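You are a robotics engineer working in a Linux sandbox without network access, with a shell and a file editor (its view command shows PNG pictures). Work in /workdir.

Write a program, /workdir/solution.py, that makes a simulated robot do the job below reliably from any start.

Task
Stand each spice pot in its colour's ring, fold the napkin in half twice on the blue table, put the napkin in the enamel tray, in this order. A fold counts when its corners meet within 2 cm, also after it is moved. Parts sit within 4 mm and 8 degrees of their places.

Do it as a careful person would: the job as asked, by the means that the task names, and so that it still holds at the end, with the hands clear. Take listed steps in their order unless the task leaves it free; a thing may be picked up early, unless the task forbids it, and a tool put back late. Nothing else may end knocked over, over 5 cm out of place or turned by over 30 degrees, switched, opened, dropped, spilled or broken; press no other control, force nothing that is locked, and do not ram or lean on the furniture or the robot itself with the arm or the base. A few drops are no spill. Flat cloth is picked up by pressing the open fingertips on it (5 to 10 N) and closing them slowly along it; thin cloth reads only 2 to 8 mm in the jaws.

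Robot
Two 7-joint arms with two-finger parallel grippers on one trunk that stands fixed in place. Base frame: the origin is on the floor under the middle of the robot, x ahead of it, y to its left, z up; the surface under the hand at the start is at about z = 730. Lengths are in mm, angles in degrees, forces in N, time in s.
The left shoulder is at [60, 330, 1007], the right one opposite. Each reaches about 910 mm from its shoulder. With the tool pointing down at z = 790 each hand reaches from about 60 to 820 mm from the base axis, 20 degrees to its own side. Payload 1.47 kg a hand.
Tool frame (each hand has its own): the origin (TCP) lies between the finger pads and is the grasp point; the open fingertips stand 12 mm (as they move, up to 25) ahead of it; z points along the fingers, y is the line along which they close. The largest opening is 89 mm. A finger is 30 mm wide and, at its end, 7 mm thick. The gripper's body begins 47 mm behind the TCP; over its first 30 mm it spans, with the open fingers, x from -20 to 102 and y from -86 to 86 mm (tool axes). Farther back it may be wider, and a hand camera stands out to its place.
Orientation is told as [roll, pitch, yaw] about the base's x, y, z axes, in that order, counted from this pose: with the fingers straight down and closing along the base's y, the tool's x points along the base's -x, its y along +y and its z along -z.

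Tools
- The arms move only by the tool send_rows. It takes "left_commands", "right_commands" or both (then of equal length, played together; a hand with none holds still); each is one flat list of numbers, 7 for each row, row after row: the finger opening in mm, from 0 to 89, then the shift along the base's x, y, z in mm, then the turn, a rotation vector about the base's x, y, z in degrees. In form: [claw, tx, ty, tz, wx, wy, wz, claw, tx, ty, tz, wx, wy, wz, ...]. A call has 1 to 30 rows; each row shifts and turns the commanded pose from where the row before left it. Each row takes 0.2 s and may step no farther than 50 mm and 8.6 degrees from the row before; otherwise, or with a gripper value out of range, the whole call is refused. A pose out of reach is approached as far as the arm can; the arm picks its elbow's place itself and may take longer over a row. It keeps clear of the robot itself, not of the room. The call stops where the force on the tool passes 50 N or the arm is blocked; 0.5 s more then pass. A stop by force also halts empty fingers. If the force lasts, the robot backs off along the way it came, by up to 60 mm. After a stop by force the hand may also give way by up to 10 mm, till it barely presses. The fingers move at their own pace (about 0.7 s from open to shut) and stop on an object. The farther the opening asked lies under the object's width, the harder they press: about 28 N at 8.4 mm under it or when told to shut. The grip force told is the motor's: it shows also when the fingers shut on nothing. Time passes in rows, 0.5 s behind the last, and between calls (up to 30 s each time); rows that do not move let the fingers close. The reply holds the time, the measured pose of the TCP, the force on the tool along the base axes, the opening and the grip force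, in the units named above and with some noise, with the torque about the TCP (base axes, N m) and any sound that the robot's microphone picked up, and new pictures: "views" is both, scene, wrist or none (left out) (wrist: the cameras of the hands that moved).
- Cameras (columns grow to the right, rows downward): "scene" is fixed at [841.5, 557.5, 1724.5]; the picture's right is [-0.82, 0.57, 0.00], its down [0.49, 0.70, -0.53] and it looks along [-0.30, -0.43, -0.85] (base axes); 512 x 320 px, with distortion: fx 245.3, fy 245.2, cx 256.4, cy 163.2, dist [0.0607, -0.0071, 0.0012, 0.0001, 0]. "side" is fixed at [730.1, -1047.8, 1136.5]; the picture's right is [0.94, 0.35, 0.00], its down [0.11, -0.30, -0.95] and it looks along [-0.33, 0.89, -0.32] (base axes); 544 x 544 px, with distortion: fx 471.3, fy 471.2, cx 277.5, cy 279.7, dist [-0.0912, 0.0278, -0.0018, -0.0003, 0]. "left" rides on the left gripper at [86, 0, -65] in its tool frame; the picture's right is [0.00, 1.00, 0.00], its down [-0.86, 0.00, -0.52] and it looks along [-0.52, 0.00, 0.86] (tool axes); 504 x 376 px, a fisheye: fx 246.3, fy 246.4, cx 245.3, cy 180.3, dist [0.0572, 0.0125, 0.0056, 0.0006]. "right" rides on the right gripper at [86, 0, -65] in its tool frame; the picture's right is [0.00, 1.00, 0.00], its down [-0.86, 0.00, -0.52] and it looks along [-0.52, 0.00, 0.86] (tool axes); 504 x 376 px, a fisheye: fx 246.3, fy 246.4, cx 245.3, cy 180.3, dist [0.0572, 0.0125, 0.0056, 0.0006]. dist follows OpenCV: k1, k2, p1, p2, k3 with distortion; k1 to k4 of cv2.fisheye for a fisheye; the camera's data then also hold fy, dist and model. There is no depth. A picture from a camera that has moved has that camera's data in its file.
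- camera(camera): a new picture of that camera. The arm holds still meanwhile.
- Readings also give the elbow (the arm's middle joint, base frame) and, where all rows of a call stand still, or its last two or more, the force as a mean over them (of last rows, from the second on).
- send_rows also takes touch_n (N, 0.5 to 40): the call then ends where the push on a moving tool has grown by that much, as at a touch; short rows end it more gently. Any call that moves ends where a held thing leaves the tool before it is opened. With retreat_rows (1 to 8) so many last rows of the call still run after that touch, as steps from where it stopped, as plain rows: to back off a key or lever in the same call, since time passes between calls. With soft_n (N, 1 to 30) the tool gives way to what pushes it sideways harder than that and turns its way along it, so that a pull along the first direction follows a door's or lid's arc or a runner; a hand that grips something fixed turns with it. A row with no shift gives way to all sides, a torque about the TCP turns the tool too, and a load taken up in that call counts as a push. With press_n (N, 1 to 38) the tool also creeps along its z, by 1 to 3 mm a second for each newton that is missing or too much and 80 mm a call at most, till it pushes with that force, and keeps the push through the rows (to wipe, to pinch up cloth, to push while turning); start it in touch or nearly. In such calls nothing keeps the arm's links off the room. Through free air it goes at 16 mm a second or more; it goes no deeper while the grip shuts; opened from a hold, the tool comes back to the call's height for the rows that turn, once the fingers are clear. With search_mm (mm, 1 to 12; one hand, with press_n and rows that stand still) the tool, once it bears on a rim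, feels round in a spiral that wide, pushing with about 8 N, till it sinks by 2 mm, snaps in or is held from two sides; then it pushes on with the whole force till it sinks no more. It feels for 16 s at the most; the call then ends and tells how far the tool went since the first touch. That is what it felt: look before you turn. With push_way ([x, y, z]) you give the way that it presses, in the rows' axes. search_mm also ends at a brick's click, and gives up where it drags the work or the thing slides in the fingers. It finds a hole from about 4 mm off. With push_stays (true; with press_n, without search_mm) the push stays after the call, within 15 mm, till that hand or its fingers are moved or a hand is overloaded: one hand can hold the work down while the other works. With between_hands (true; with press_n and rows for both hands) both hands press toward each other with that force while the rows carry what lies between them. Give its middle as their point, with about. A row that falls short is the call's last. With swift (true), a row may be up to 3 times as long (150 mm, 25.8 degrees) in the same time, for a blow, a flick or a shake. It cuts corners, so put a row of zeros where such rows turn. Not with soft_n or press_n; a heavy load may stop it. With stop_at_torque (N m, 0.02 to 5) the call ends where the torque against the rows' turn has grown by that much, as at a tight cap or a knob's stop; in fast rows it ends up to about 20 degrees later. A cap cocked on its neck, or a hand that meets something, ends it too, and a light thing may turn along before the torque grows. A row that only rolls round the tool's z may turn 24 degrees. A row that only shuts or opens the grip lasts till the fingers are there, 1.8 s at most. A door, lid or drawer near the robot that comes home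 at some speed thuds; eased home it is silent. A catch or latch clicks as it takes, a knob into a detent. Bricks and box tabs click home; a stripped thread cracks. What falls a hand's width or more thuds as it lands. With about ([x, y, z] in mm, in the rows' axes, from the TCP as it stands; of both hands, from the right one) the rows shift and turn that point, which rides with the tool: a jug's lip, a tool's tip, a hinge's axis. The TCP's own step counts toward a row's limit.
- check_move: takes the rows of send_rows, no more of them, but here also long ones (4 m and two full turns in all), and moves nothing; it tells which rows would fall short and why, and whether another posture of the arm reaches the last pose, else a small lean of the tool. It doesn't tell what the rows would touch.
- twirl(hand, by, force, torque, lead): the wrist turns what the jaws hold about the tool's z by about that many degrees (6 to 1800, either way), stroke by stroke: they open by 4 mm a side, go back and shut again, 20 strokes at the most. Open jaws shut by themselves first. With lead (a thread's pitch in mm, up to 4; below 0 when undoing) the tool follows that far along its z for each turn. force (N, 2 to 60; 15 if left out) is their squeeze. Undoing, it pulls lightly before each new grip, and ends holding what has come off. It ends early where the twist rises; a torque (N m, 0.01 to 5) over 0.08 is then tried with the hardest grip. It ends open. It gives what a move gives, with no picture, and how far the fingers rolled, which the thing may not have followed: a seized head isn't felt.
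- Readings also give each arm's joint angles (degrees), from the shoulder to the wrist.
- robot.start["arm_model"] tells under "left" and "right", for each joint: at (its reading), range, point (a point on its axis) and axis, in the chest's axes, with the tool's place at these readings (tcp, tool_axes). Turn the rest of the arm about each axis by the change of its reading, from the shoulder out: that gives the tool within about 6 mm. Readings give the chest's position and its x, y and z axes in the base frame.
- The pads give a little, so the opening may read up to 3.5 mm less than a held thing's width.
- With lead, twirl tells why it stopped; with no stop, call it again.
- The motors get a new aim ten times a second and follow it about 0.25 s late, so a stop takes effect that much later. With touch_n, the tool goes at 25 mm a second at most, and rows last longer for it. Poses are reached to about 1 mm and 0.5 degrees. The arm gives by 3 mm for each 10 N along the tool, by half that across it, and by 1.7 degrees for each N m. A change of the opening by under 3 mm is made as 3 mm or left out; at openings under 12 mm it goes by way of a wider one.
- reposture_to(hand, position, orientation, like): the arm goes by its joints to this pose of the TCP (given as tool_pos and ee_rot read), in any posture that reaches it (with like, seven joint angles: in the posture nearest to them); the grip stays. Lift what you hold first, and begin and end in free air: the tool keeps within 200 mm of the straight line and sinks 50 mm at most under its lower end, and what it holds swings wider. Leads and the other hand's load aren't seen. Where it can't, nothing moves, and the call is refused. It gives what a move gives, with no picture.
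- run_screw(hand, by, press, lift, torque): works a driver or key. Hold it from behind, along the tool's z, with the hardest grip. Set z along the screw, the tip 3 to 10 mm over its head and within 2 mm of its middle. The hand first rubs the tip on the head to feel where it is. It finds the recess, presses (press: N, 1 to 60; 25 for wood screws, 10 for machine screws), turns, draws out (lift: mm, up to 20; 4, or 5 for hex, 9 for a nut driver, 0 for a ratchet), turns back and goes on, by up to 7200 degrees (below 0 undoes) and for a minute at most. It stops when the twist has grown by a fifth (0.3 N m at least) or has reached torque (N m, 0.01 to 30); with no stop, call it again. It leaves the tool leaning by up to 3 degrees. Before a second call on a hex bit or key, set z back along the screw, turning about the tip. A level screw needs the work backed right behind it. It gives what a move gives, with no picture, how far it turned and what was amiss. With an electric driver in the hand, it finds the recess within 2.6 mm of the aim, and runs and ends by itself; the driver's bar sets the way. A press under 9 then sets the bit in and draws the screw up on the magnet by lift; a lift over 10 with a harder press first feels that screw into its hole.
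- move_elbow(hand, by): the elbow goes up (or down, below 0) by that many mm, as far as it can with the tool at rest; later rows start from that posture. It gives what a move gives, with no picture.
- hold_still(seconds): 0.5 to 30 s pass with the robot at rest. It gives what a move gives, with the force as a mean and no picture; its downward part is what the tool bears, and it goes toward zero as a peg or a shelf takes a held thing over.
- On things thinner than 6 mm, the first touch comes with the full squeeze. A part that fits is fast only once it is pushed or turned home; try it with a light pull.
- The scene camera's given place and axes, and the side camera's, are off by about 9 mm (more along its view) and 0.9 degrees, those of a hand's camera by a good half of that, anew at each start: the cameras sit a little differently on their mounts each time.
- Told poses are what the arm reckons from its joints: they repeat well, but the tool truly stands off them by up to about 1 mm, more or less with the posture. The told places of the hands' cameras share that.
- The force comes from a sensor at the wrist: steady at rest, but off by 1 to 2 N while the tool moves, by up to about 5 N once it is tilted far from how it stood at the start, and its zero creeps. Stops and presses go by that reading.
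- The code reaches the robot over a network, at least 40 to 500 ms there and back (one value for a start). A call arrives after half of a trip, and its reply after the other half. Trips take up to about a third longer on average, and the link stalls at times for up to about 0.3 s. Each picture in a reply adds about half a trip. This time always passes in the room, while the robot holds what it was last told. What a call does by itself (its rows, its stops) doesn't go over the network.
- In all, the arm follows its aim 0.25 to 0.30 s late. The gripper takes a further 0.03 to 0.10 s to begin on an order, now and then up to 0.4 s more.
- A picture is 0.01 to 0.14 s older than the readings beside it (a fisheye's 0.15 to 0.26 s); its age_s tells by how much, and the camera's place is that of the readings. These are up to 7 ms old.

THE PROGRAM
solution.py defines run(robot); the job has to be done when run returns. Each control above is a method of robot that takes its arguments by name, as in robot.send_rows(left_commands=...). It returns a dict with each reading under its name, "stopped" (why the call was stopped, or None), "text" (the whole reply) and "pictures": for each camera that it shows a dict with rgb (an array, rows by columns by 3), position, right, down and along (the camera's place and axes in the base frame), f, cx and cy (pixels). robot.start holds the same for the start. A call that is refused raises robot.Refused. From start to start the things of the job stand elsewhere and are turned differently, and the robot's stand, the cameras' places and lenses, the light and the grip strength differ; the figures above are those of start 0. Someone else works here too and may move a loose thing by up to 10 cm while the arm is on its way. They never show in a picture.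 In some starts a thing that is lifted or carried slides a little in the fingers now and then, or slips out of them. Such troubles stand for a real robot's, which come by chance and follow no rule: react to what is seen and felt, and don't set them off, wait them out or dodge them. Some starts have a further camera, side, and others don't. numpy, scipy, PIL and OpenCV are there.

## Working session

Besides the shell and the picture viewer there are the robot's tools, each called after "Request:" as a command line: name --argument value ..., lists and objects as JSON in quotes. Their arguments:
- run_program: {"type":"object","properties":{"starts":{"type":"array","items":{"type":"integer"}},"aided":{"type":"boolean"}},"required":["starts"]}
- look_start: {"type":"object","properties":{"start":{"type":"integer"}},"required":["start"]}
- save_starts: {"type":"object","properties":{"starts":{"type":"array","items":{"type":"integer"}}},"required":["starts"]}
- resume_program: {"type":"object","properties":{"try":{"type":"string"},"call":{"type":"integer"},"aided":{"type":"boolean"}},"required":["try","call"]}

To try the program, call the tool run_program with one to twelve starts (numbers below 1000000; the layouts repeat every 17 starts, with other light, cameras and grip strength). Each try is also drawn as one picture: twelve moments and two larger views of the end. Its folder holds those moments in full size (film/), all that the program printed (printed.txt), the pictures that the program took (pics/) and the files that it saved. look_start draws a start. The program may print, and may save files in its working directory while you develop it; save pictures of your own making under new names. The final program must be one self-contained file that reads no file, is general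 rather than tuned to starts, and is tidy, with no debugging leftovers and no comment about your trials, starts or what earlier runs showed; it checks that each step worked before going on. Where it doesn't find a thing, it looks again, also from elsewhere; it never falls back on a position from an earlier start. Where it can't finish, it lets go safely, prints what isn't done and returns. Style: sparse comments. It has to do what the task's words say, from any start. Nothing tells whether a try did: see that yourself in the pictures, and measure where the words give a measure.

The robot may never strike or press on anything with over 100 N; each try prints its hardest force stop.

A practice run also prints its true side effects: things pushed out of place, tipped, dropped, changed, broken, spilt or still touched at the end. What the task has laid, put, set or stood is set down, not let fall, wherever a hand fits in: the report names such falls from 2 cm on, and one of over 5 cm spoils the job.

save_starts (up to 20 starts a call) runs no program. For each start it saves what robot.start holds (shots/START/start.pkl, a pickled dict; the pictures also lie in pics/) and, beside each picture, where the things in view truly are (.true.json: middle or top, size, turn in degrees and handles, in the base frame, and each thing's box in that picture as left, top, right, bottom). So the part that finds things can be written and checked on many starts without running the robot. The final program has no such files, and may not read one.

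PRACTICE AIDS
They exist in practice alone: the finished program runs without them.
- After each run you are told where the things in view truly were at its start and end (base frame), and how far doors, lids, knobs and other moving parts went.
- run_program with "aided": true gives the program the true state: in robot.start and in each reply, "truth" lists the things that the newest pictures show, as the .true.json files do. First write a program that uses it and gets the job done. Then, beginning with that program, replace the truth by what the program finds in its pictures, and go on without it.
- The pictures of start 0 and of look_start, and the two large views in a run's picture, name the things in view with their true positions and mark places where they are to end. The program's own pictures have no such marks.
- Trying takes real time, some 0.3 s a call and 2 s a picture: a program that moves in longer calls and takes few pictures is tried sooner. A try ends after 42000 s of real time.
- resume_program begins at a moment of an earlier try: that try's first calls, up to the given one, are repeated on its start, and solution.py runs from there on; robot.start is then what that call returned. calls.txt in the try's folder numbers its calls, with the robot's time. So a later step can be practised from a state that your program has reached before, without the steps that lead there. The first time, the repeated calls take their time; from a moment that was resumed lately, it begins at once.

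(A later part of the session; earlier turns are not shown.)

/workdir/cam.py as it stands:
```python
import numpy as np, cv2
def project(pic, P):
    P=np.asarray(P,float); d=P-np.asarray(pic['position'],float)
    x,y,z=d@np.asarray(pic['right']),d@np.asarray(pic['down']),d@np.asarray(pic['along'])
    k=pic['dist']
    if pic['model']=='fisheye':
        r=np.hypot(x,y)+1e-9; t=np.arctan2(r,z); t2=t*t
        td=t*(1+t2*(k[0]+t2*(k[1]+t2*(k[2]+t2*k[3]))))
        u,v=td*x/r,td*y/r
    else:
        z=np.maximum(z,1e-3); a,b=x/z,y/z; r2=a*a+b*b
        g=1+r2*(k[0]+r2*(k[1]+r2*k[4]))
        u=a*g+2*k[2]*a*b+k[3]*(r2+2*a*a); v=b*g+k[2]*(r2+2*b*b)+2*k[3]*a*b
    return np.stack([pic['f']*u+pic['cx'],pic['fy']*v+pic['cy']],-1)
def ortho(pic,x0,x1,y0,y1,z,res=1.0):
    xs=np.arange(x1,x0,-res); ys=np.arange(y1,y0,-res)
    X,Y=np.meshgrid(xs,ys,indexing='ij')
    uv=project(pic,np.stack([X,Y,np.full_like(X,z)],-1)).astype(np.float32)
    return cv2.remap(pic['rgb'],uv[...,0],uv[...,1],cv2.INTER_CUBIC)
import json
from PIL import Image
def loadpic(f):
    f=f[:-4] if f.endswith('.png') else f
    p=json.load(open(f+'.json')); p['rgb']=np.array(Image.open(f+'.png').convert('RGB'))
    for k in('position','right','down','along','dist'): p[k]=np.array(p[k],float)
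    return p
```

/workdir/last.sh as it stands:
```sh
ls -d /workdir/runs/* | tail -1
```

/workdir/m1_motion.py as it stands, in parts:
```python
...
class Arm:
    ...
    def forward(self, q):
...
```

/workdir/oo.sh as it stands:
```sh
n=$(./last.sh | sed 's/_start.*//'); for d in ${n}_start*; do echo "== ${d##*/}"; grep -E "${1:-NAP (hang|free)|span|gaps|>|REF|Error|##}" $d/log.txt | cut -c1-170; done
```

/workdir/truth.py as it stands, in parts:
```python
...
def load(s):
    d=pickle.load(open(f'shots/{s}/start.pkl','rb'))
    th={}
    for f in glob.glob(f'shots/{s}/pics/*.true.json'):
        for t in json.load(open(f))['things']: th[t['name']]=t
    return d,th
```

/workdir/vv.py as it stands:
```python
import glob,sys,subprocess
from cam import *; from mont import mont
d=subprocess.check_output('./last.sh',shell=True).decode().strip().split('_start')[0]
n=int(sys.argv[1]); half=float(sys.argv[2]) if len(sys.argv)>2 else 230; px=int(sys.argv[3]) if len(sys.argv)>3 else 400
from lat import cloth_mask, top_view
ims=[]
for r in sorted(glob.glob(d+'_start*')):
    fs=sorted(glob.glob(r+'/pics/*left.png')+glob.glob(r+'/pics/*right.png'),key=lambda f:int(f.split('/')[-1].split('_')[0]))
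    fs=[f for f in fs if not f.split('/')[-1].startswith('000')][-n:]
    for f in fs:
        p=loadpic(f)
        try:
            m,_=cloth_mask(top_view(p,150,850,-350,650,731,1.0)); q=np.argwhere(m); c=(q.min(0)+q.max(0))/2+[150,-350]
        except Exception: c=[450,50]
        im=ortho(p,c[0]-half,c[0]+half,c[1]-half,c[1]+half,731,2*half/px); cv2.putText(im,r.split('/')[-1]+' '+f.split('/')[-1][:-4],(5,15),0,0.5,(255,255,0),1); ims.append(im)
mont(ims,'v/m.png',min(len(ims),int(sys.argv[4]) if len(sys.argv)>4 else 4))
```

Request:
run_program --starts '[0,2,9,12]' --aided true

```text
start 0: the program crashed; ended at 163 s after 84 calls; force stops 0; side effects: none; picture: runs/069_start0/film.png
truly, at the start (base frame, mm): spice stand middle [447.0, -171.0, 743.0], turned -123.0 degrees; salt pot middle [770.0, -473.0, 758.0], turned 158.0 degrees; pepper pot middle [609.0, -325.0, 758.0], turned -73.0 degrees; chilli pot middle [518.0, -535.0, 758.0], turned -17.0 degrees; turmeric pot middle [613.0, -380.0, 758.0], turned -84.0 degrees; coriander pot middle [519.0, -387.0, 758.0], turned -47.0 degrees; cumin pot middle [634.0, -497.0, 758.0], turned -143.0 degrees; ginger pot middle [623.0, -446.0, 758.0], turned 89.0 degrees; cloves pot middle [365.0, -483.0, 758.0], turned 134.0 degrees; napkin middle [670.0, 318.0, 749.0], its own corners [[560.0, 372.0, 735.0], [618.0, 172.0, 735.0], [775.0, 237.0, 735.0], [717.0, 450.0, 735.0]], 39% lying open; blue table top [640.0, -5.0, 730.0], turned -90.0 degrees; linen tray top [673.0, 318.0, 734.0], turned -67.0 degrees; yellow t-shirt middle [730.0, 3.0, 763.0], its own corners (two of the hem, then the upper outer ends) [[677.0, -76.0, 732.0], [657.0, 99.0, 735.0], [725.0, 70.0, 731.0],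 [733.0, -19.0, 731.0]], the middle of its top edge [747.0, 67.0, 732.0], 18% lying open; enamel tray middle [673.0, 318.0, 742.0], turned -67.0 degrees
truly, at the end (base frame, mm): spice stand middle [447.0, -171.0, 743.0], turned -123.0 degrees; salt pot middle [770.0, -473.0, 758.0], turned 158.0 degrees; pepper pot middle [609.0, -325.0, 758.0], turned -73.0 degrees; chilli pot middle [518.0, -535.0, 758.0], turned -17.0 degrees; turmeric pot middle [613.0, -380.0, 758.0], turned -84.0 degrees; coriander pot middle [519.0, -387.0, 758.0], turned -47.0 degrees; cumin pot middle [634.0, -497.0, 758.0], turned -143.0 degrees; ginger pot middle [623.0, -446.0, 758.0], turned 89.0 degrees; cloves pot middle [365.0, -483.0, 758.0], turned 134.0 degrees; napkin middle [324.0, 113.0, 733.0], its own corners [[249.0, 294.0, 731.0], [257.0, 275.0, 747.0], [240.0, -45.0, 738.0], [242.0, -45.0, 732.0]], 50% lying open; blue table top [640.0, -5.0, 730.0], turned -90.0 degrees; linen tray top [349.0, 443.0, 734.0], turned -180.0 degrees; enamel tray middle [349.0, 443.0, 742.0], turned -180.0 degrees; inner sleeve middle [470.0, -715.0, 767.0], turned 0.0 degrees
truly, parts that move: door lever turns from 0 (shut) to 40 (open) degrees: -0 at the start, -0 to -0 on the way, -0 at the end
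Traceback (most recent call last):
  File "solution.py", line 26, in run
    cl.fold([a+e*166,a],[b+e*166,b],2); M=(a+b)/2; C=see('fold2',M+[85,-85]); P=[(0,3),(1,3),(2,3)]; S.offs(P,'fold2')
    ~~~~~~~^^^^^^^^^^^^^^^^^^^^^^^^^^^
  File "lib", line 327, in fold
  File "lib", line 278, in scoop
  File "lib", line 239, in hover
  File "lib", line 69, in need
spy.Trouble: a hand could not get over the napkin

start 2: the program crashed; ended at 166 s after 75 calls; force stops 0; side effects: none; picture: runs/069_start2/film.png
truly, at the start (base frame, mm): spice stand middle [514.0, -298.0, 743.0], turned 176.0 degrees; salt pot middle [367.0, -503.0, 758.0], turned -76.0 degrees; pepper pot middle [532.0, -655.0, 758.0], turned 164.0 degrees; chilli pot middle [541.0, -731.0, 758.0], turned -15.0 degrees; turmeric pot middle [614.0, -700.0, 758.0], turned -127.0 degrees; coriander pot middle [454.0, -649.0, 758.0], turned 37.0 degrees; cumin pot middle [535.0, -518.0, 758.0], turned -99.0 degrees; ginger pot middle [603.0, -558.0, 758.0], turned 146.0 degrees; cloves pot middle [541.0, -454.0, 758.0], turned 142.0 degrees; napkin middle [522.0, 131.0, 749.0], its own corners [[462.0, 237.0, 735.0], [395.0, 40.0, 735.0], [561.0, 4.0, 735.0], [635.0, 212.0, 735.0]], 39% lying open; blue table top [640.0, -155.0, 730.0], turned -90.0 degrees; linen tray top [524.0, 129.0, 734.0], turned -102.0 degrees; enamel tray middle [524.0, 129.0, 742.0], turned -102.0 degrees; yellow t-shirt middle [730.0, -147.0, 763.0], its own corners (two of the hem, then the upper outer ends) [[677.0, -226.0, 732.0], [657.0, -51.0, 735.0], [725.0, -80.0, 731.0], [733.0, -169.0, 731.0]], the middle of its top edge [747.0, -83.0, 732.0], 18% lying open; folded teal t-shirt middle [778.0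, -462.0, 761.0], turned -89.0 degrees; folded teal t-shirt middle [789.0, -469.0, 740.0], turned -91.0 degrees
truly, at the end (base frame, mm): spice stand middle [514.0, -298.0, 743.0], turned 176.0 degrees; salt pot middle [367.0, -503.0, 758.0], turned -76.0 degrees; pepper pot middle [532.0, -655.0, 758.0], turned 164.0 degrees; chilli pot middle [541.0, -731.0, 758.0], turned -15.0 degrees; turmeric pot middle [614.0, -700.0, 758.0], turned -127.0 degrees; coriander pot middle [454.0, -649.0, 758.0], turned 37.0 degrees; cumin pot middle [535.0, -518.0, 758.0], turned -99.0 degrees; ginger pot middle [603.0, -558.0, 758.0], turned 146.0 degrees; cloves pot middle [541.0, -454.0, 758.0], turned 142.0 degrees; napkin middle [322.0, 36.0, 732.0], its own corners [[256.0, 214.0, 731.0], [245.0, 194.0, 744.0], [227.0, -122.0, 731.0], [250.0, -126.0, 731.0]], 53% lying open; blue table top [640.0, -155.0, 730.0], turned -90.0 degrees; linen tray top [349.0, 360.0, 734.0], turned -180.0 degrees; enamel tray middle [349.0, 360.0, 742.0], turned -180.0 degrees
Traceback (most recent call last):
  File "solution.py", line 26, in run
    cl.fold([a+e*166,a],[b+e*166,b],2); M=(a+b)/2; C=see('fold2',M+[85,-85]); P=[(0,3),(1,3),(2,3)]; S.offs(P,'fold2')
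    ~~~~~~~^^^^^^^^^^^^^^^^^^^^^^^^^^^
  File "lib", line 327, in fold
  File "lib", line 278, in scoop
  File "lib", line 240, in hover
  File "lib", line 69, in need
spy.Trouble: a hand could not get over the napkin

start 9: the program crashed; ended at 96 s after 48 calls; force stops 1, the hardest at 50 N; side effects: sp stand is still touched; picture: runs/069_start9/film.png
truly, at the start (base frame, mm): spice stand middle [365.0, -83.0, 743.0], turned -75.0 degrees; salt pot middle [629.0, -449.0, 758.0], turned 20.0 degrees; pepper pot middle [495.0, -322.0, 758.0], turned -151.0 degrees; chilli pot middle [564.0, -317.0, 758.0], turned -179.0 degrees; turmeric pot middle [564.0, -450.0, 758.0], turned -147.0 degrees; coriander pot middle [709.0, -468.0, 758.0], turned 117.0 degrees; cumin pot middle [386.0, -358.0, 758.0], turned 105.0 degrees; ginger pot middle [588.0, -542.0, 758.0], turned -155.0 degrees; cloves pot middle [785.0, -541.0, 758.0], turned -26.0 degrees; napkin middle [664.0, 390.0, 749.0], its own corners [[614.0, 502.0, 735.0], [529.0, 312.0, 735.0], [691.0, 260.0, 735.0], [785.0, 460.0, 735.0]], 39% lying open; blue table top [640.0, 45.0, 730.0], turned -90.0 degrees; linen tray top [666.0, 388.0, 734.0], turned -107.0 degrees; enamel tray middle [666.0, 388.0, 742.0], turned -107.0 degrees; yellow t-shirt middle [730.0, 53.0, 763.0], its own corners (two of the hem, then the upper outer ends) [[677.0, -26.0, 732.0], [657.0, 149.0, 735.0], [725.0, 120.0, 731.0], [733.0, 31.0, 731.0]], the middle of its top edge [747.0, 117.0, 732.0], 18% lying open; folded teal t-shirt middle [778.0, -262.0, 761.0], turned -89.0 degrees; folded teal t-shirt middle [789.0, -269.0, 740.0], turned -91.0 degrees
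truly, at the end (base frame, mm): spice stand middle [365.0, -83.0, 743.0], turned -75.0 degrees; salt pot middle [629.0, -449.0, 758.0], turned 20.0 degrees; pepper pot middle [495.0, -322.0, 758.0], turned -151.0 degrees; chilli pot middle [564.0, -317.0, 758.0], turned -179.0 degrees; turmeric pot middle [564.0, -450.0, 758.0], turned -147.0 degrees; coriander pot middle [709.0, -468.0, 758.0], turned 117.0 degrees; cumin pot middle [386.0, -358.0, 758.0], turned 105.0 degrees; ginger pot middle [588.0, -542.0, 758.0], turned -155.0 degrees; cloves pot middle [785.0, -541.0, 758.0], turned -26.0 degrees; napkin middle [487.0, 144.0, 733.0], its own corners [[335.0, 328.0, 731.0], [568.0, 288.0, 734.0], [555.0, -3.0, 732.0], [320.0, -6.0, 732.0]], 80% lying open; blue table top [640.0, 45.0, 730.0], turned -90.0 degrees; linen tray top [350.0, 530.0, 734.0], turned -180.0 degrees; enamel tray middle [350.0, 530.0, 742.0], turned -180.0 degrees; yellow t-shirt middle [730.0, 53.0, 763.0], its own corners (two of the hem, then the upper outer ends) [[677.0, -26.0, 732.0], [657.0, 149.0, 735.0], [725.0, 120.0, 731.0], [733.0, 31.0, 731.0]], the middle of its top edge [747.0, 117.0, 732.0], 18% lying open
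Traceback (most recent call last):
  File "solution.py", line 20, in run
    cl.pinch(sp,inn); d=-1 if n[0]>0 else 1; phi=heading(sp[0]-sp[1]); m=cl.middle(); w=cl.span()-10
    ~~~~~~~~^^^^^^^^
  File "lib", line 265, in pinch
  File "lib", line 248, in close
  File "lib", line 69, in need
spy.Trouble: the fingers could not be set on the napkin

start 12: the program crashed; ended at 173 s after 75 calls; force stops 0; side effects: none; picture: runs/069_start12/film.png
truly, at the start (base frame, mm): spice stand middle [512.0, -254.0, 743.0], turned 102.0 degrees; salt pot middle [549.0, -406.0, 758.0], turned 82.0 degrees; pepper pot middle [543.0, -460.0, 758.0], turned 177.0 degrees; chilli pot middle [603.0, -410.0, 758.0], turned 174.0 degrees; turmeric pot middle [553.0, -550.0, 758.0], turned 121.0 degrees; coriander pot middle [692.0, -162.0, 758.0], turned -168.0 degrees; cumin pot middle [686.0, -345.0, 758.0], turned 179.0 degrees; ginger pot middle [694.0, -509.0, 758.0], turned 121.0 degrees; cloves pot middle [712.0, -441.0, 758.0], turned 38.0 degrees; napkin middle [657.0, 420.0, 749.0], its own corners [[624.0, 538.0, 735.0], [513.0, 362.0, 735.0], [665.0, 288.0, 735.0], [787.0, 473.0, 735.0]], 39% lying open; blue table top [740.0, 45.0, 730.0], turned -90.0 degrees; linen tray top [659.0, 418.0, 734.0], turned -116.0 degrees; inner sleeve middle [570.0, -665.0, 767.0], turned 0.0 degrees; flame spreader middle [555.0, -760.0, 743.0], turned 0.0 degrees; filler cap middle [580.0, -840.0, 740.0], turned 0.0 degrees; outer sleeve middle [680.0, -695.0, 764.0], turned 0.0 degrees
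truly, at the end (base frame, mm): spice stand middle [512.0, -254.0, 743.0], turned 102.0 degrees; salt pot middle [549.0, -406.0, 758.0], turned 82.0 degrees; pepper pot middle [543.0, -460.0, 758.0], turned 177.0 degrees; chilli pot middle [603.0, -410.0, 758.0], turned 174.0 degrees; turmeric pot middle [553.0, -550.0, 758.0], turned 121.0 degrees; coriander pot middle [692.0, -162.0, 758.0], turned -168.0 degrees; cumin pot middle [686.0, -345.0, 758.0], turned 179.0 degrees; ginger pot middle [694.0, -509.0, 758.0], turned 121.0 degrees; cloves pot middle [712.0, -441.0, 758.0], turned 38.0 degrees; napkin middle [411.0, 30.0, 733.0], its own corners [[325.0, 205.0, 731.0], [333.0, 198.0, 743.0], [339.0, -128.0, 741.0], [332.0, -134.0, 731.0]], 51% lying open; blue table top [740.0, 45.0, 730.0], turned -90.0 degrees; linen tray top [450.0, 388.0, 734.0], turned 180.0 degrees; enamel tray middle [450.0, 388.0, 742.0], turned 180.0 degrees; yellow t-shirt middle [830.0, 53.0, 763.0], its own corners (two of the hem, then the upper outer ends) [[777.0, -26.0, 732.0], [757.0, 149.0, 735.0], [825.0, 120.0, 731.0], [833.0, 31.0, 731.0]], the middle of its top edge [847.0, 117.0, 732.0], 18% lying open
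Traceback (most recent call last):
  File "solution.py", line 26, in run
    cl.fold([a+e*166,a],[b+e*166,b],2); M=(a+b)/2; C=see('fold2',M+[85,-85]); P=[(0,3),(1,3),(2,3)]; S.offs(P,'fold2')
    ~~~~~~~^^^^^^^^^^^^^^^^^^^^^^^^^^^
  File "lib", line 327, in fold
  File "lib", line 278, in scoop
  File "lib", line 240, in hover
  File "lib", line 69, in need
spy.Trouble: a hand could not get over the napkin
```

```bash
cd /workdir; ./oo.sh 'NAP|>|REF|Error|##|stopped'; for s in 0 2; do tail -7 runs/069_start$s/log.txt | cut -c1-200; done; python3 vv.py 4 230 300 4
```

```text
== 069_start0
   ## plan 210.0 -5.0 250 121.0 [350. 385.]
   NAP home #4 [[560, 372, 735], [618, 172, 735], [775, 237, 735], [717, 450, 735]] 0.39 786.0 d [208, 169, 220, 175, 253, 295]
   NAP pick #14 [[463, 481, 735], [234, 498, 735], [235, 299, 735], [448, 274, 735]] 0.45 784.0 d [229, 199, 214, 207, 291, 309]
24 send touch_n=2 9s t57 stopped in row 9 (right hand): the force on the tool changed |l [ 230  220 1081] y-90 F[ 0 -1  0] gap1.5 g28 |r [ 230  -33 1080] y90 F[0 1 0] gap
   NAP cycle1 #34 [[310, 266, 731], [542, 176, 732], [593, -85, 748], [292, -62, 731]] 0.87 748.0 d [248, 266, 302, 328, 451, 345]
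   NAP parked #44 [[311, 269, 731], [542, 176, 732], [593, -85, 748], [292, -62, 731]] 0.87 748.0 d [249, 266, 302, 331, 452, 345]
53 send touch_n=2 13s t111 stopped in row 5 (right hand): the force on the tool changed |l [ 632  278 1075] y-90 F[ 0 -2  0] gap1.9 g25 |r [ 630  -36 1075] y90 F[0 2 0] g
   NAP cycle2 #64 [[246, 293, 731], [579, 276, 731], [578, -46, 745], [251, -47, 731]] 0.99 746.0 d [333, 322, 327, 340, 474, 460]
72 send touch_n=2 6s t145 stopped in row 5 (left hand): the force on the tool changed  |l [501 273 802] y-90 F[ 0 -1  0] gap1.9 g28 |r [501 -40 802] y90 F[0 1 0] gap1.9 g
     > left hand out of reach, approached as far as the arm can: row 1 (row 1: joint 4 at its end (1 is at the shoulder); short by 11.0 mm and 0.0 degrees)
   NAP fold1 #82 [[249, 294, 731], [257, 275, 747], [240, -45, 738], [242, -45, 732]] 0.5 748.0 d [26, 320, 6, 339, 339, 320]
   ## offs fold1 #82 [[8, -19, 16], [-2, 0, 6]] max 339
84 reposture_to REFUSED it found no way there; nothing moved
== 069_start12
   ## plan 310.0 45.0 335.0 38.0 [450. 385.]
   NAP home #4 [[624, 538, 735], [513, 362, 735], [665, 288, 735], [787, 473, 735]] 0.39 786.0 d [208, 169, 221, 175, 253, 295]
   NAP pick #14 [[565, 481, 735], [336, 501, 735], [335, 304, 735], [551, 277, 735]] 0.43 784.0 d [229, 197, 217, 204, 290, 310]
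24 send touch_n=2 9s t60 stopped in row 5 (left hand): the force on the tool changed  |l [ 316  152 1081] y-90 F[0 0 0] gap2.0 g20 |r [ 315  -74 1082] y90 F[0 0 0] gap2.9
   NAP cycle1 #34 [[387, 192, 731], [654, 166, 733], [645, -110, 732], [402, -147, 731]] 0.84 758.0 d [268, 276, 245, 339, 397, 401]
43 send touch_n=2 12s t106 stopped in row 5 (left hand): the force on the tool changed  |l [ 712  199 1074] y-91 F[ 0 -2  0] gap2.0 g20 |r [ 709 -125 1073] y91 F[-1  1 -1
   NAP cycle2 #54 [[333, 205, 731], [663, 188, 731], [666, -128, 731], [335, -135, 731]] 0.98 743.0 d [330, 316, 331, 340, 470, 460]
62 send touch_n=2 8s t144 stopped in row 6 (left hand): the force on the tool changed  |l [586 188 800] y-90 F[ 0 -1  0] gap2.3 g2 |r [ 587 -126  801] y90 F[0 1 0] gap2.0
   NAP fold1 #72 [[325, 205, 731], [333, 198, 743], [339, -128, 741], [332, -134, 731]] 0.51 748.0 d [16, 326, 13, 339, 333, 332]
   ## offs fold1 #72 [[8, -7, 12], [7, 6, 10]] max 339
     > right hand out of reach, approached as far as the arm can: row 3 (row 3: the arm would meet the other arm; short by 19.0 mm and 0.0 degrees)
== 069_start2
   ## plan 210.0 -155.0 250 35 [350. 360.]
   NAP home #4 [[462, 237, 735], [395, 40, 735], [561, 4, 735], [635, 212, 735]] 0.39 786.0 d [208, 169, 220, 174, 253, 295]
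   NAP pick #14 [[463, 455, 735], [234, 473, 735], [235, 272, 735], [448, 249, 735]] 0.44 784.0 d [229, 201, 214, 206, 292, 309]
24 send touch_n=2 8s t58 stopped in row 5 (right hand): the force on the tool changed |l [ 230  151 1081] y-90 F[ 0 -2  0] gap2.8 g6 |r [ 231  -80 1082] y90 F[0 1 0] gap2
   NAP cycle1 #34 [[341, 214, 731], [571, 164, 748], [555, -123, 732], [314, -124, 731]] 0.8 765.0 d [235, 287, 241, 339, 399, 386]
43 send touch_n=2 10s t98 stopped in row 5 (left hand): the force on the tool changed  |l [ 632  195 1076] y-90 F[ 0 -2  0] gap2.0 g21 |r [ 631 -126 1076] y90 F[0 1 0] ga
   NAP cycle2 #54 [[249, 207, 731], [578, 188, 734], [578, -133, 744], [250, -134, 731]] 0.97 747.0 d [329, 321, 328, 341, 473, 459]
62 send touch_n=2 7s t135 stopped in row 4 (right hand): the force on the tool changed |l [501 184 802] y-90 F[ 0 -2  0] gap2.0 g8 |r [ 500 -124  801] y90 F[0 2 0] gap2.4
   NAP fold1 #72 [[256, 214, 731], [245, 194, 744], [227, -122, 731], [250, -126, 731]] 0.53 747.0 d [26, 316, 23, 340, 337, 320]
   ## offs fold1 #72 [[-11, -20, 13], [-23, 4, 0]] max 340
75 send  2s t166 stopped in row 3 (left hand): the arm was blocked (arm near  |l [404 231 877] y179 F[0 0 0] gap55.2 g0 |r [262 126 876] y-1 F[ 0 -1  0] gap55.2 g0
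     > left hand out of reach, approached as far as the arm can: row 3 (row 3: the arm would meet the other arm; short by 11.0 mm and 0.0 degrees)
     > right hand out of reach, approached as far as the arm can: row 3 (row 3: the arm would meet the other arm; short by 11.0 mm and 0.0 degrees)
     > stops so far: 1
== 069_start9
   ## plan 210.0 45.0 250 209.0 [350. 385.]
   NAP home #4 [[614, 502, 735], [529, 312, 735], [691, 260, 735], [785, 460, 735]] 0.39 786.0 d [208, 170, 220, 176, 253, 295]
   NAP pick #14 [[463, 477, 735], [234, 494, 735], [236, 296, 735], [451, 272, 735]] 0.45 784.0 d [229, 198, 216, 205, 290, 310]
24 send touch_n=2 7s t52 stopped in row 5 (left hand): the force on the tool changed  |l [ 230  272 1081] y-90 F[ 0 -1  0] gap2.0 g28 |r [ 230   45 1082] y90 F[0 2 0] gap
   NAP cycle1 #34 [[337, 315, 735], [566, 287, 733], [555, -3, 732], [320, -6, 732]] 0.79 758.0 d [230, 290, 235, 321, 385, 382]
   NAP parked #44 [[335, 327, 731], [568, 288, 734], [555, -3, 732], [320, -6, 732]] 0.8 756.0 d [236, 291, 235, 333, 396, 384]
48 send  2s t96 stopped in row 3 (right hand): the force on the tool passed  |l [365 314 777] y-96 F[0 0 0] gap46.0 g0 |r [352   3 779] y89 F[0 0 2] gap46.4 g0
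     > stops so far: 1, the hardest at 50 N
80 send  1s t158  |l [260 278 880] y-89 F[0 0 0] gap87.8 g0
81 repo  2s t160  |l [ 485  120 1060] y180 F[0 0 0] gap87.8 g0 q[ 25  -1   2 103   0  79  26]
82 camera {'camera': 'left'}
   NAP fold1 #82 [[249, 294, 731], [257, 275, 747], [240, -45, 738], [242, -45, 732]] 0.5 748.0 d [26, 320, 6, 339, 339, 320]
   ## offs fold1 #82 [[8, -19, 16], [-2, 0, 6]] max 339
83 repo  2s t163  |l [406 368 895] y179 F[0 0 0] gap87.8 g0 q[-84 -56  68 143  53  75 -50]
84 reposture_to REFUSED it found no way there; nothing moved
   ## offs fold1 #72 [[-11, -20, 13], [-23, 4, 0]] max 340
73 repo  2s t157  |l [404 288 894] y179 F[0 0 0] gap88.4 g0 q[-71 -57  68 144  54  76 -37]
74 repo  4s t162  |r [262  70 895] y-1 F[0 0 1] gap30.0 g0 q[  55    1    9  128    0   51 -116]
75 send  2s t166 stopped in row 3 (left hand): the arm was blocked (arm near  |l [404 231 877] y179 F[0 0 0] gap55.2 g0 |r [262 126 876] y-1 F[ 0 -1  0] gap55.2 g0
     > left hand out of reach, approached as far as the arm can: row 3 (row 3: the arm would meet the other arm; short by 11.0 mm and 0.0 degrees)
     > right hand out of reach, approached as far as the arm can: row 3 (row 3: the arm would meet the other arm; short by 11.0 mm and 0.0 degrees)
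     > stops so far: 1
```

View /workdir/v/m.png

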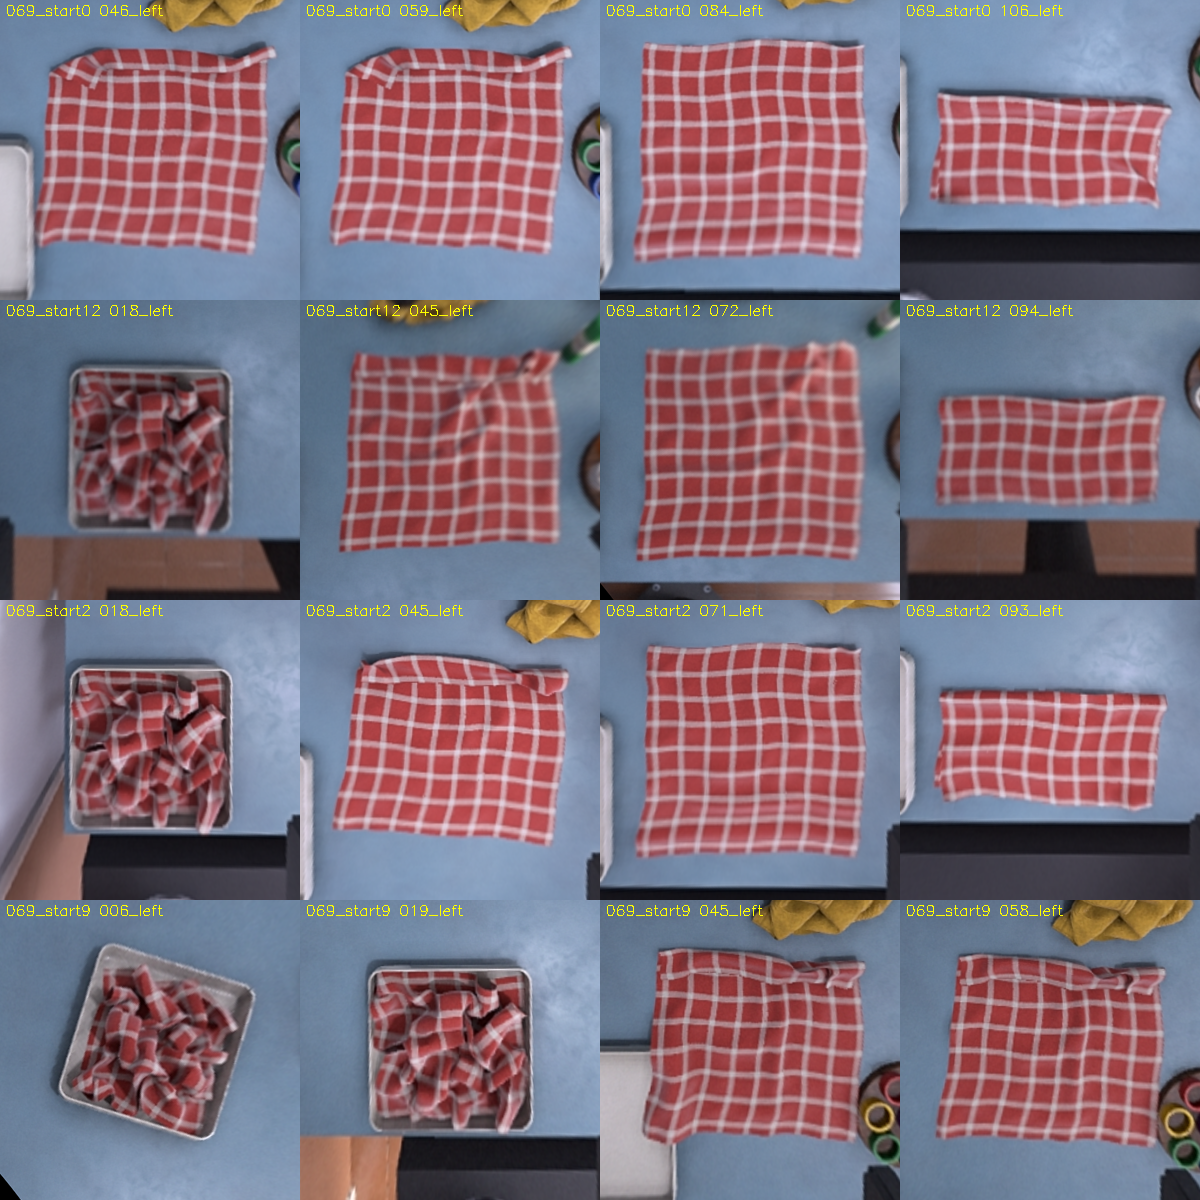

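```bash
cd /workdir; cat runs/063_start*/log.txt | cut -c1-150 | head -50; cat > t5.py <<'EOF'
from spy import *
import pickle
d=pickle.load(open('shots/2/start.pkl','rb')); A={h:Arm(d['arm_model'][h],d) for h in HANDS}
print(A['left'].range.T)
for q in ([-19.6,9.6,62.5,130.5,-11.9,45.5,50.9],[-71,-57,68,144,54,76,-37],[133.9,-19.7,-116.2,150.,-34.9,23.2,49.2]):
    x,R,P,ax=A['left'].forward(np.array(q,float)); print(x,P[[1,3,5,6]].tolist())
EOF
python3 t5.py
```

```text
1 repo  2s t104  |l [ 380  420 1000] y-90 F[0 0 0] gap87.6 g0 q[-16 -28   0 138   0  70  74]
2 repo  1s t105  |r [ 380 -419 1000] y90 F[-1  0  0] gap41.6 g0 q[-16 -28   0 138   0  70  74]
3 send  1s t107  |l [ 380  420 1000] y-90 F[0 0 0] gap39.6 g0 |r [ 380 -419 1000] y90 F[0 0 0] gap41.6 g0
4 repo  3s t111  |r [262 101 850] y0 F[0 0 0] gap41.6 g0 q[  70   10   -5  125    1   45 -116]
5 reposture_to REFUSED it found no way there; nothing moved
## refused left
6 send  3s t115  |l [408 100 805] y180 F[0 0 0] gap39.6 g0 |r [262 100 804] y-0 F[0 0 0] gap41.6 g0
## 0 335 0 True [262. 100. 804.] [408. 100. 805.] [  69   16   -4  127    2   38 -116] [ -1   8  34 139  -8  35  39] [ 145.  302. 1291.]
7 send  1s t117  |l [408   0 804] y-180 F[0 0 0] gap39.6 g0 |r [262   1 805] y-0 F[0 0 0] gap41.6 g0
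## 0 335 -100 True [262.   1. 805.] [408.   0. 804.] [  64    2   -5  146    0   32 -121] [ 11  19  33 125 -16  40  56] [ 191.  276. 1269.]
8 send  1s t119  |l [408 -99 805] y-180 F[0 0 0] gap39.6 g0 |r [ 262 -100  805] y0 F[-1  0  0] gap41.6 g0
## 0 335 -200 True [ 262. -100.  805.] [408. -99. 805.] [  62  -13  -14  161   -6   32 -127] [ 22  32  32 108 -23  47  66] [ 228.  232. 1232.]
9 send  1s t120  |l [ 409 -160  805] y-180 F[0 0 1] gap39.6 g0 |r [ 262 -160  805] y-0 F[0 0 0] gap41.6 g0
## 0 335 -260 True [ 262. -160.  805.] [ 409. -160.  805.] [  55  -23  -18  169  -12   34 -131] [ 30  40  30  94 -24  53  70] [ 241.  195. 1201.]
10 send  1s t123  |l [408  -1 805] y180 F[0 0 0] gap39.6 g0 |r [262  -1 805] y-0 F[0 0 0] gap41.6 g0
## 0 335 -100 True [262.  -1. 805.] [408.  -1. 805.] [  67    2   -9  146    1   33 -122] [ 11  19  33 126 -17  39  55] [ 190.  276. 1269.]
11 send  1s t124  |l [408 100 805] y-180 F[0 0 0] gap39.6 g0 |r [262 101 805] y0 F[0 0 0] gap41.6 g0
## 0 335 0 True [262. 101. 805.] [408. 100. 805.] [  69   16   -4  127    2   38 -116] [  0   8  33 139  -8  34  40] [ 143.  301. 1291.]
12 send  2s t127  |l [408 162 805] y-180 F[0 0 0] gap39.6 g0 |r [262 160 806] y-0 F[0 0 0] gap41.6 g0
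## 0 335 60 True [262. 160. 806.] [408. 162. 805.] [  72   24   -5  114    3   42 -115] [-56  11  80 145 -19  34  40] [ 139.  354. 1293.]
13 send  1s t128  |l [408 219 805] y180 F[0 0 0] gap39.6 g0 |r [262 220 805] y0 F[0 0 0] gap41.6 g0
## 0 335 120 True [262. 220. 805.] [408. 219. 805.] [  74   33   -5   98    3   48 -112] [-79  18  94 149 -31  37  40] [ 127.  406. 1287.]
14 send  1s t129  |l [408 270 805] y180 F[0 0 0] gap39.6 g0 |r [262 269 805] y-0 F[0 0 0] gap41.6 g0
## 0 335 170 True [262. 269. 805.] [408. 270. 805.] [  74   42   -4   84    3   54 -110] [-90  26  95 150 -41  41  40] [ 113.  452. 1273.]
15 send  1s t130  |l [408 320 805] y-180 F[0 0 0] gap39.6 g0 |r [262 320 805] y0 F[-1  0  0] gap41.6 g0
## 0 335 220 True [262. 320. 805.] [408. 320. 805.] [  75   53   -3   65    3   62 -109] [-98  35  95 150 -51  47  39] [  90.  498. 1251.]
16 send  1s t132  |l [408 360 805] y-180 F[0 0 0] gap39.6 g0 |r [262 359 804] y-0 F[-1  0  0] gap41.6 g0
## 0 335 260 True [262. 359. 804.] [408. 360. 805.] [  75   69   -3   36    2   75 -107] [-101   49   94  148  -62   58   40] [  68.  554. 1202.]
17 send  1s t134  |l [408 260 885] y-180 F[0 0 0] gap39.6 g0 |r [262 260 883] y-0 F[-1  0  0] gap41.6 g0
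18 send  1s t136  |l [508 361 935] y-180 F[0 0 0] gap39.6 g0
19 reposture_to REFUSED it found no way there; nothing moved
20 repo  4s t141  |r [ 380 -420 1000] y90 F[-1  0  0] gap41.6 g0 q[-15 -28   0 138   0  70  74]
21 send  1s t142  |l [508 360 935] y-180 F[0 0 0] gap39.6 g0 |r [ 380 -420 1000] y90 F[-1  0  0] gap41.6 g0
22 repo  3s t147  |r [362 101 850] y0 F[0 0 0] gap41.6 g0 q[  68   19  -14  113    7   48 -130]
23 reposture_to REFUSED it found no way there; nothing moved
## refused left
24 send  2s t150  |l [508 100 804] y180 F[0 0 0] gap39.6 g0 |r [362  99 805] y0 F[0 0 0] gap41.6 g0
## 0 435 0 True [362.  99. 805.] [508. 100. 804.] [  68   24  -13  115    8   42 -130] [-36  48  71 116 -55  59  63] [ 276.  423. 1189.]
25 send  1s t152  |l [508   1 805] y180 F[0 0 0] gap39.6 g0 |r [362   1 805] y-0 F[0 0 0] gap41.6 g0
## 0 435 -100 True [362.   1. 805.] [508.   1. 805.] [  64   12  -16  133    5   36 -136] [-17  53  66 104 -55  63  70] [ 310.  356. 1167.]
26 send  1s t153  |l [ 507 -100  805] y180 F[0 0 0] gap39.6 g0 |r [ 362 -100  805] y-0 F[0 0 0] gap41.6 g0
## 0 435 -200 True [ 362. -100.  805.] [ 507. -100.  805.] [  58    0  -21  147    0   32 -143] [  2  60  62  85 -55  69  72] [ 324.  274. 1133.]
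27 send  1s t155  |l [ 509 -160  806] y-180 F[0 0 0] gap39.6 g0 |r [ 362 -159  805] y0 F[-1  0  0] gap41.6 g0
## 0 435 -260 True [ 362. -159.  805.] [ 509. -160.  806.] [  53   -5  -24  153   -4   32 -148] [ 15  64  58  69 -54  73  72] [ 315.  214. 1108.]
28 send  2s t157  |l [507  -1 804] y180 F[0 0 0] gap39.6 g0 |r [363  -3 805] y-0 F[0 0 0] gap41.6 g0
## 0 435 -100 True [363.  -3. 805.] [507.  -1. 804.] [  65   11  -18  134    6   36 -138] [-17  53  66 103 -55  63  70] [ 310.  355. 1166.]
29 send  1s t160  |l [508  99 806] y-180 F[0 0 0] gap39.6 g0 |r [362 101 805] y-0 F[0 0 0] gap41.6 g0
## 0 435 0 True [362. 101. 805.] [508.  99. 806.] [  68   24  -14  115    8   42 -130] [-35  48  71 116 -55  59  63] [ 276.  422. 1190.]
30 send  1s t162  |l [508 162 805] y180 F[0 0 0] gap39.6 g0 |r [362 160 806] y0 F[0 0 0] gap41.6 g0
## 0 435 60 True [362. 160. 806.] [508. 162. 805.] [  69   32  -12  101    8   48 -127] [-47  46  74 122 -55  57  58] [ 247.  456. 1201.]
[[-175. -116. -175.   -3. -175.  -95. -175.]
 [ 175.  118.  175.  181.  175.  178.  175.]]
[392.5  29.6 860.1] [[60.00000000000003, 330.1, 1007.0], [144.1629451662606, 310.64400585918526, 1291.8615106085224], [344.2409878690564, 89.19966314368764, 1106.6781692748064], [392.28742374178205, 29.95982249809269, 1009.9100377427126]]
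[400.9 288.8 892. ] [[60.0, 330.1, 1007.0], [29.48377400162451, 92.03629915102454, 1183.0764127904836], [341.76839249926854, 246.87611277883263, 1139.8949449427278], [401.9243095773144, 290.97779611304946, 1041.8225371636395]]
[391.6 167.3 755.8] [[60.0, 330.1, 1007.0], [177.58649168410057, 384.41895221676066, 1275.0069761688678], [340.0999383758117, 244.81646977993614, 996.6866273945525], [390.86284204605715, 179.9136098366548, 905.0752941319686]]
```

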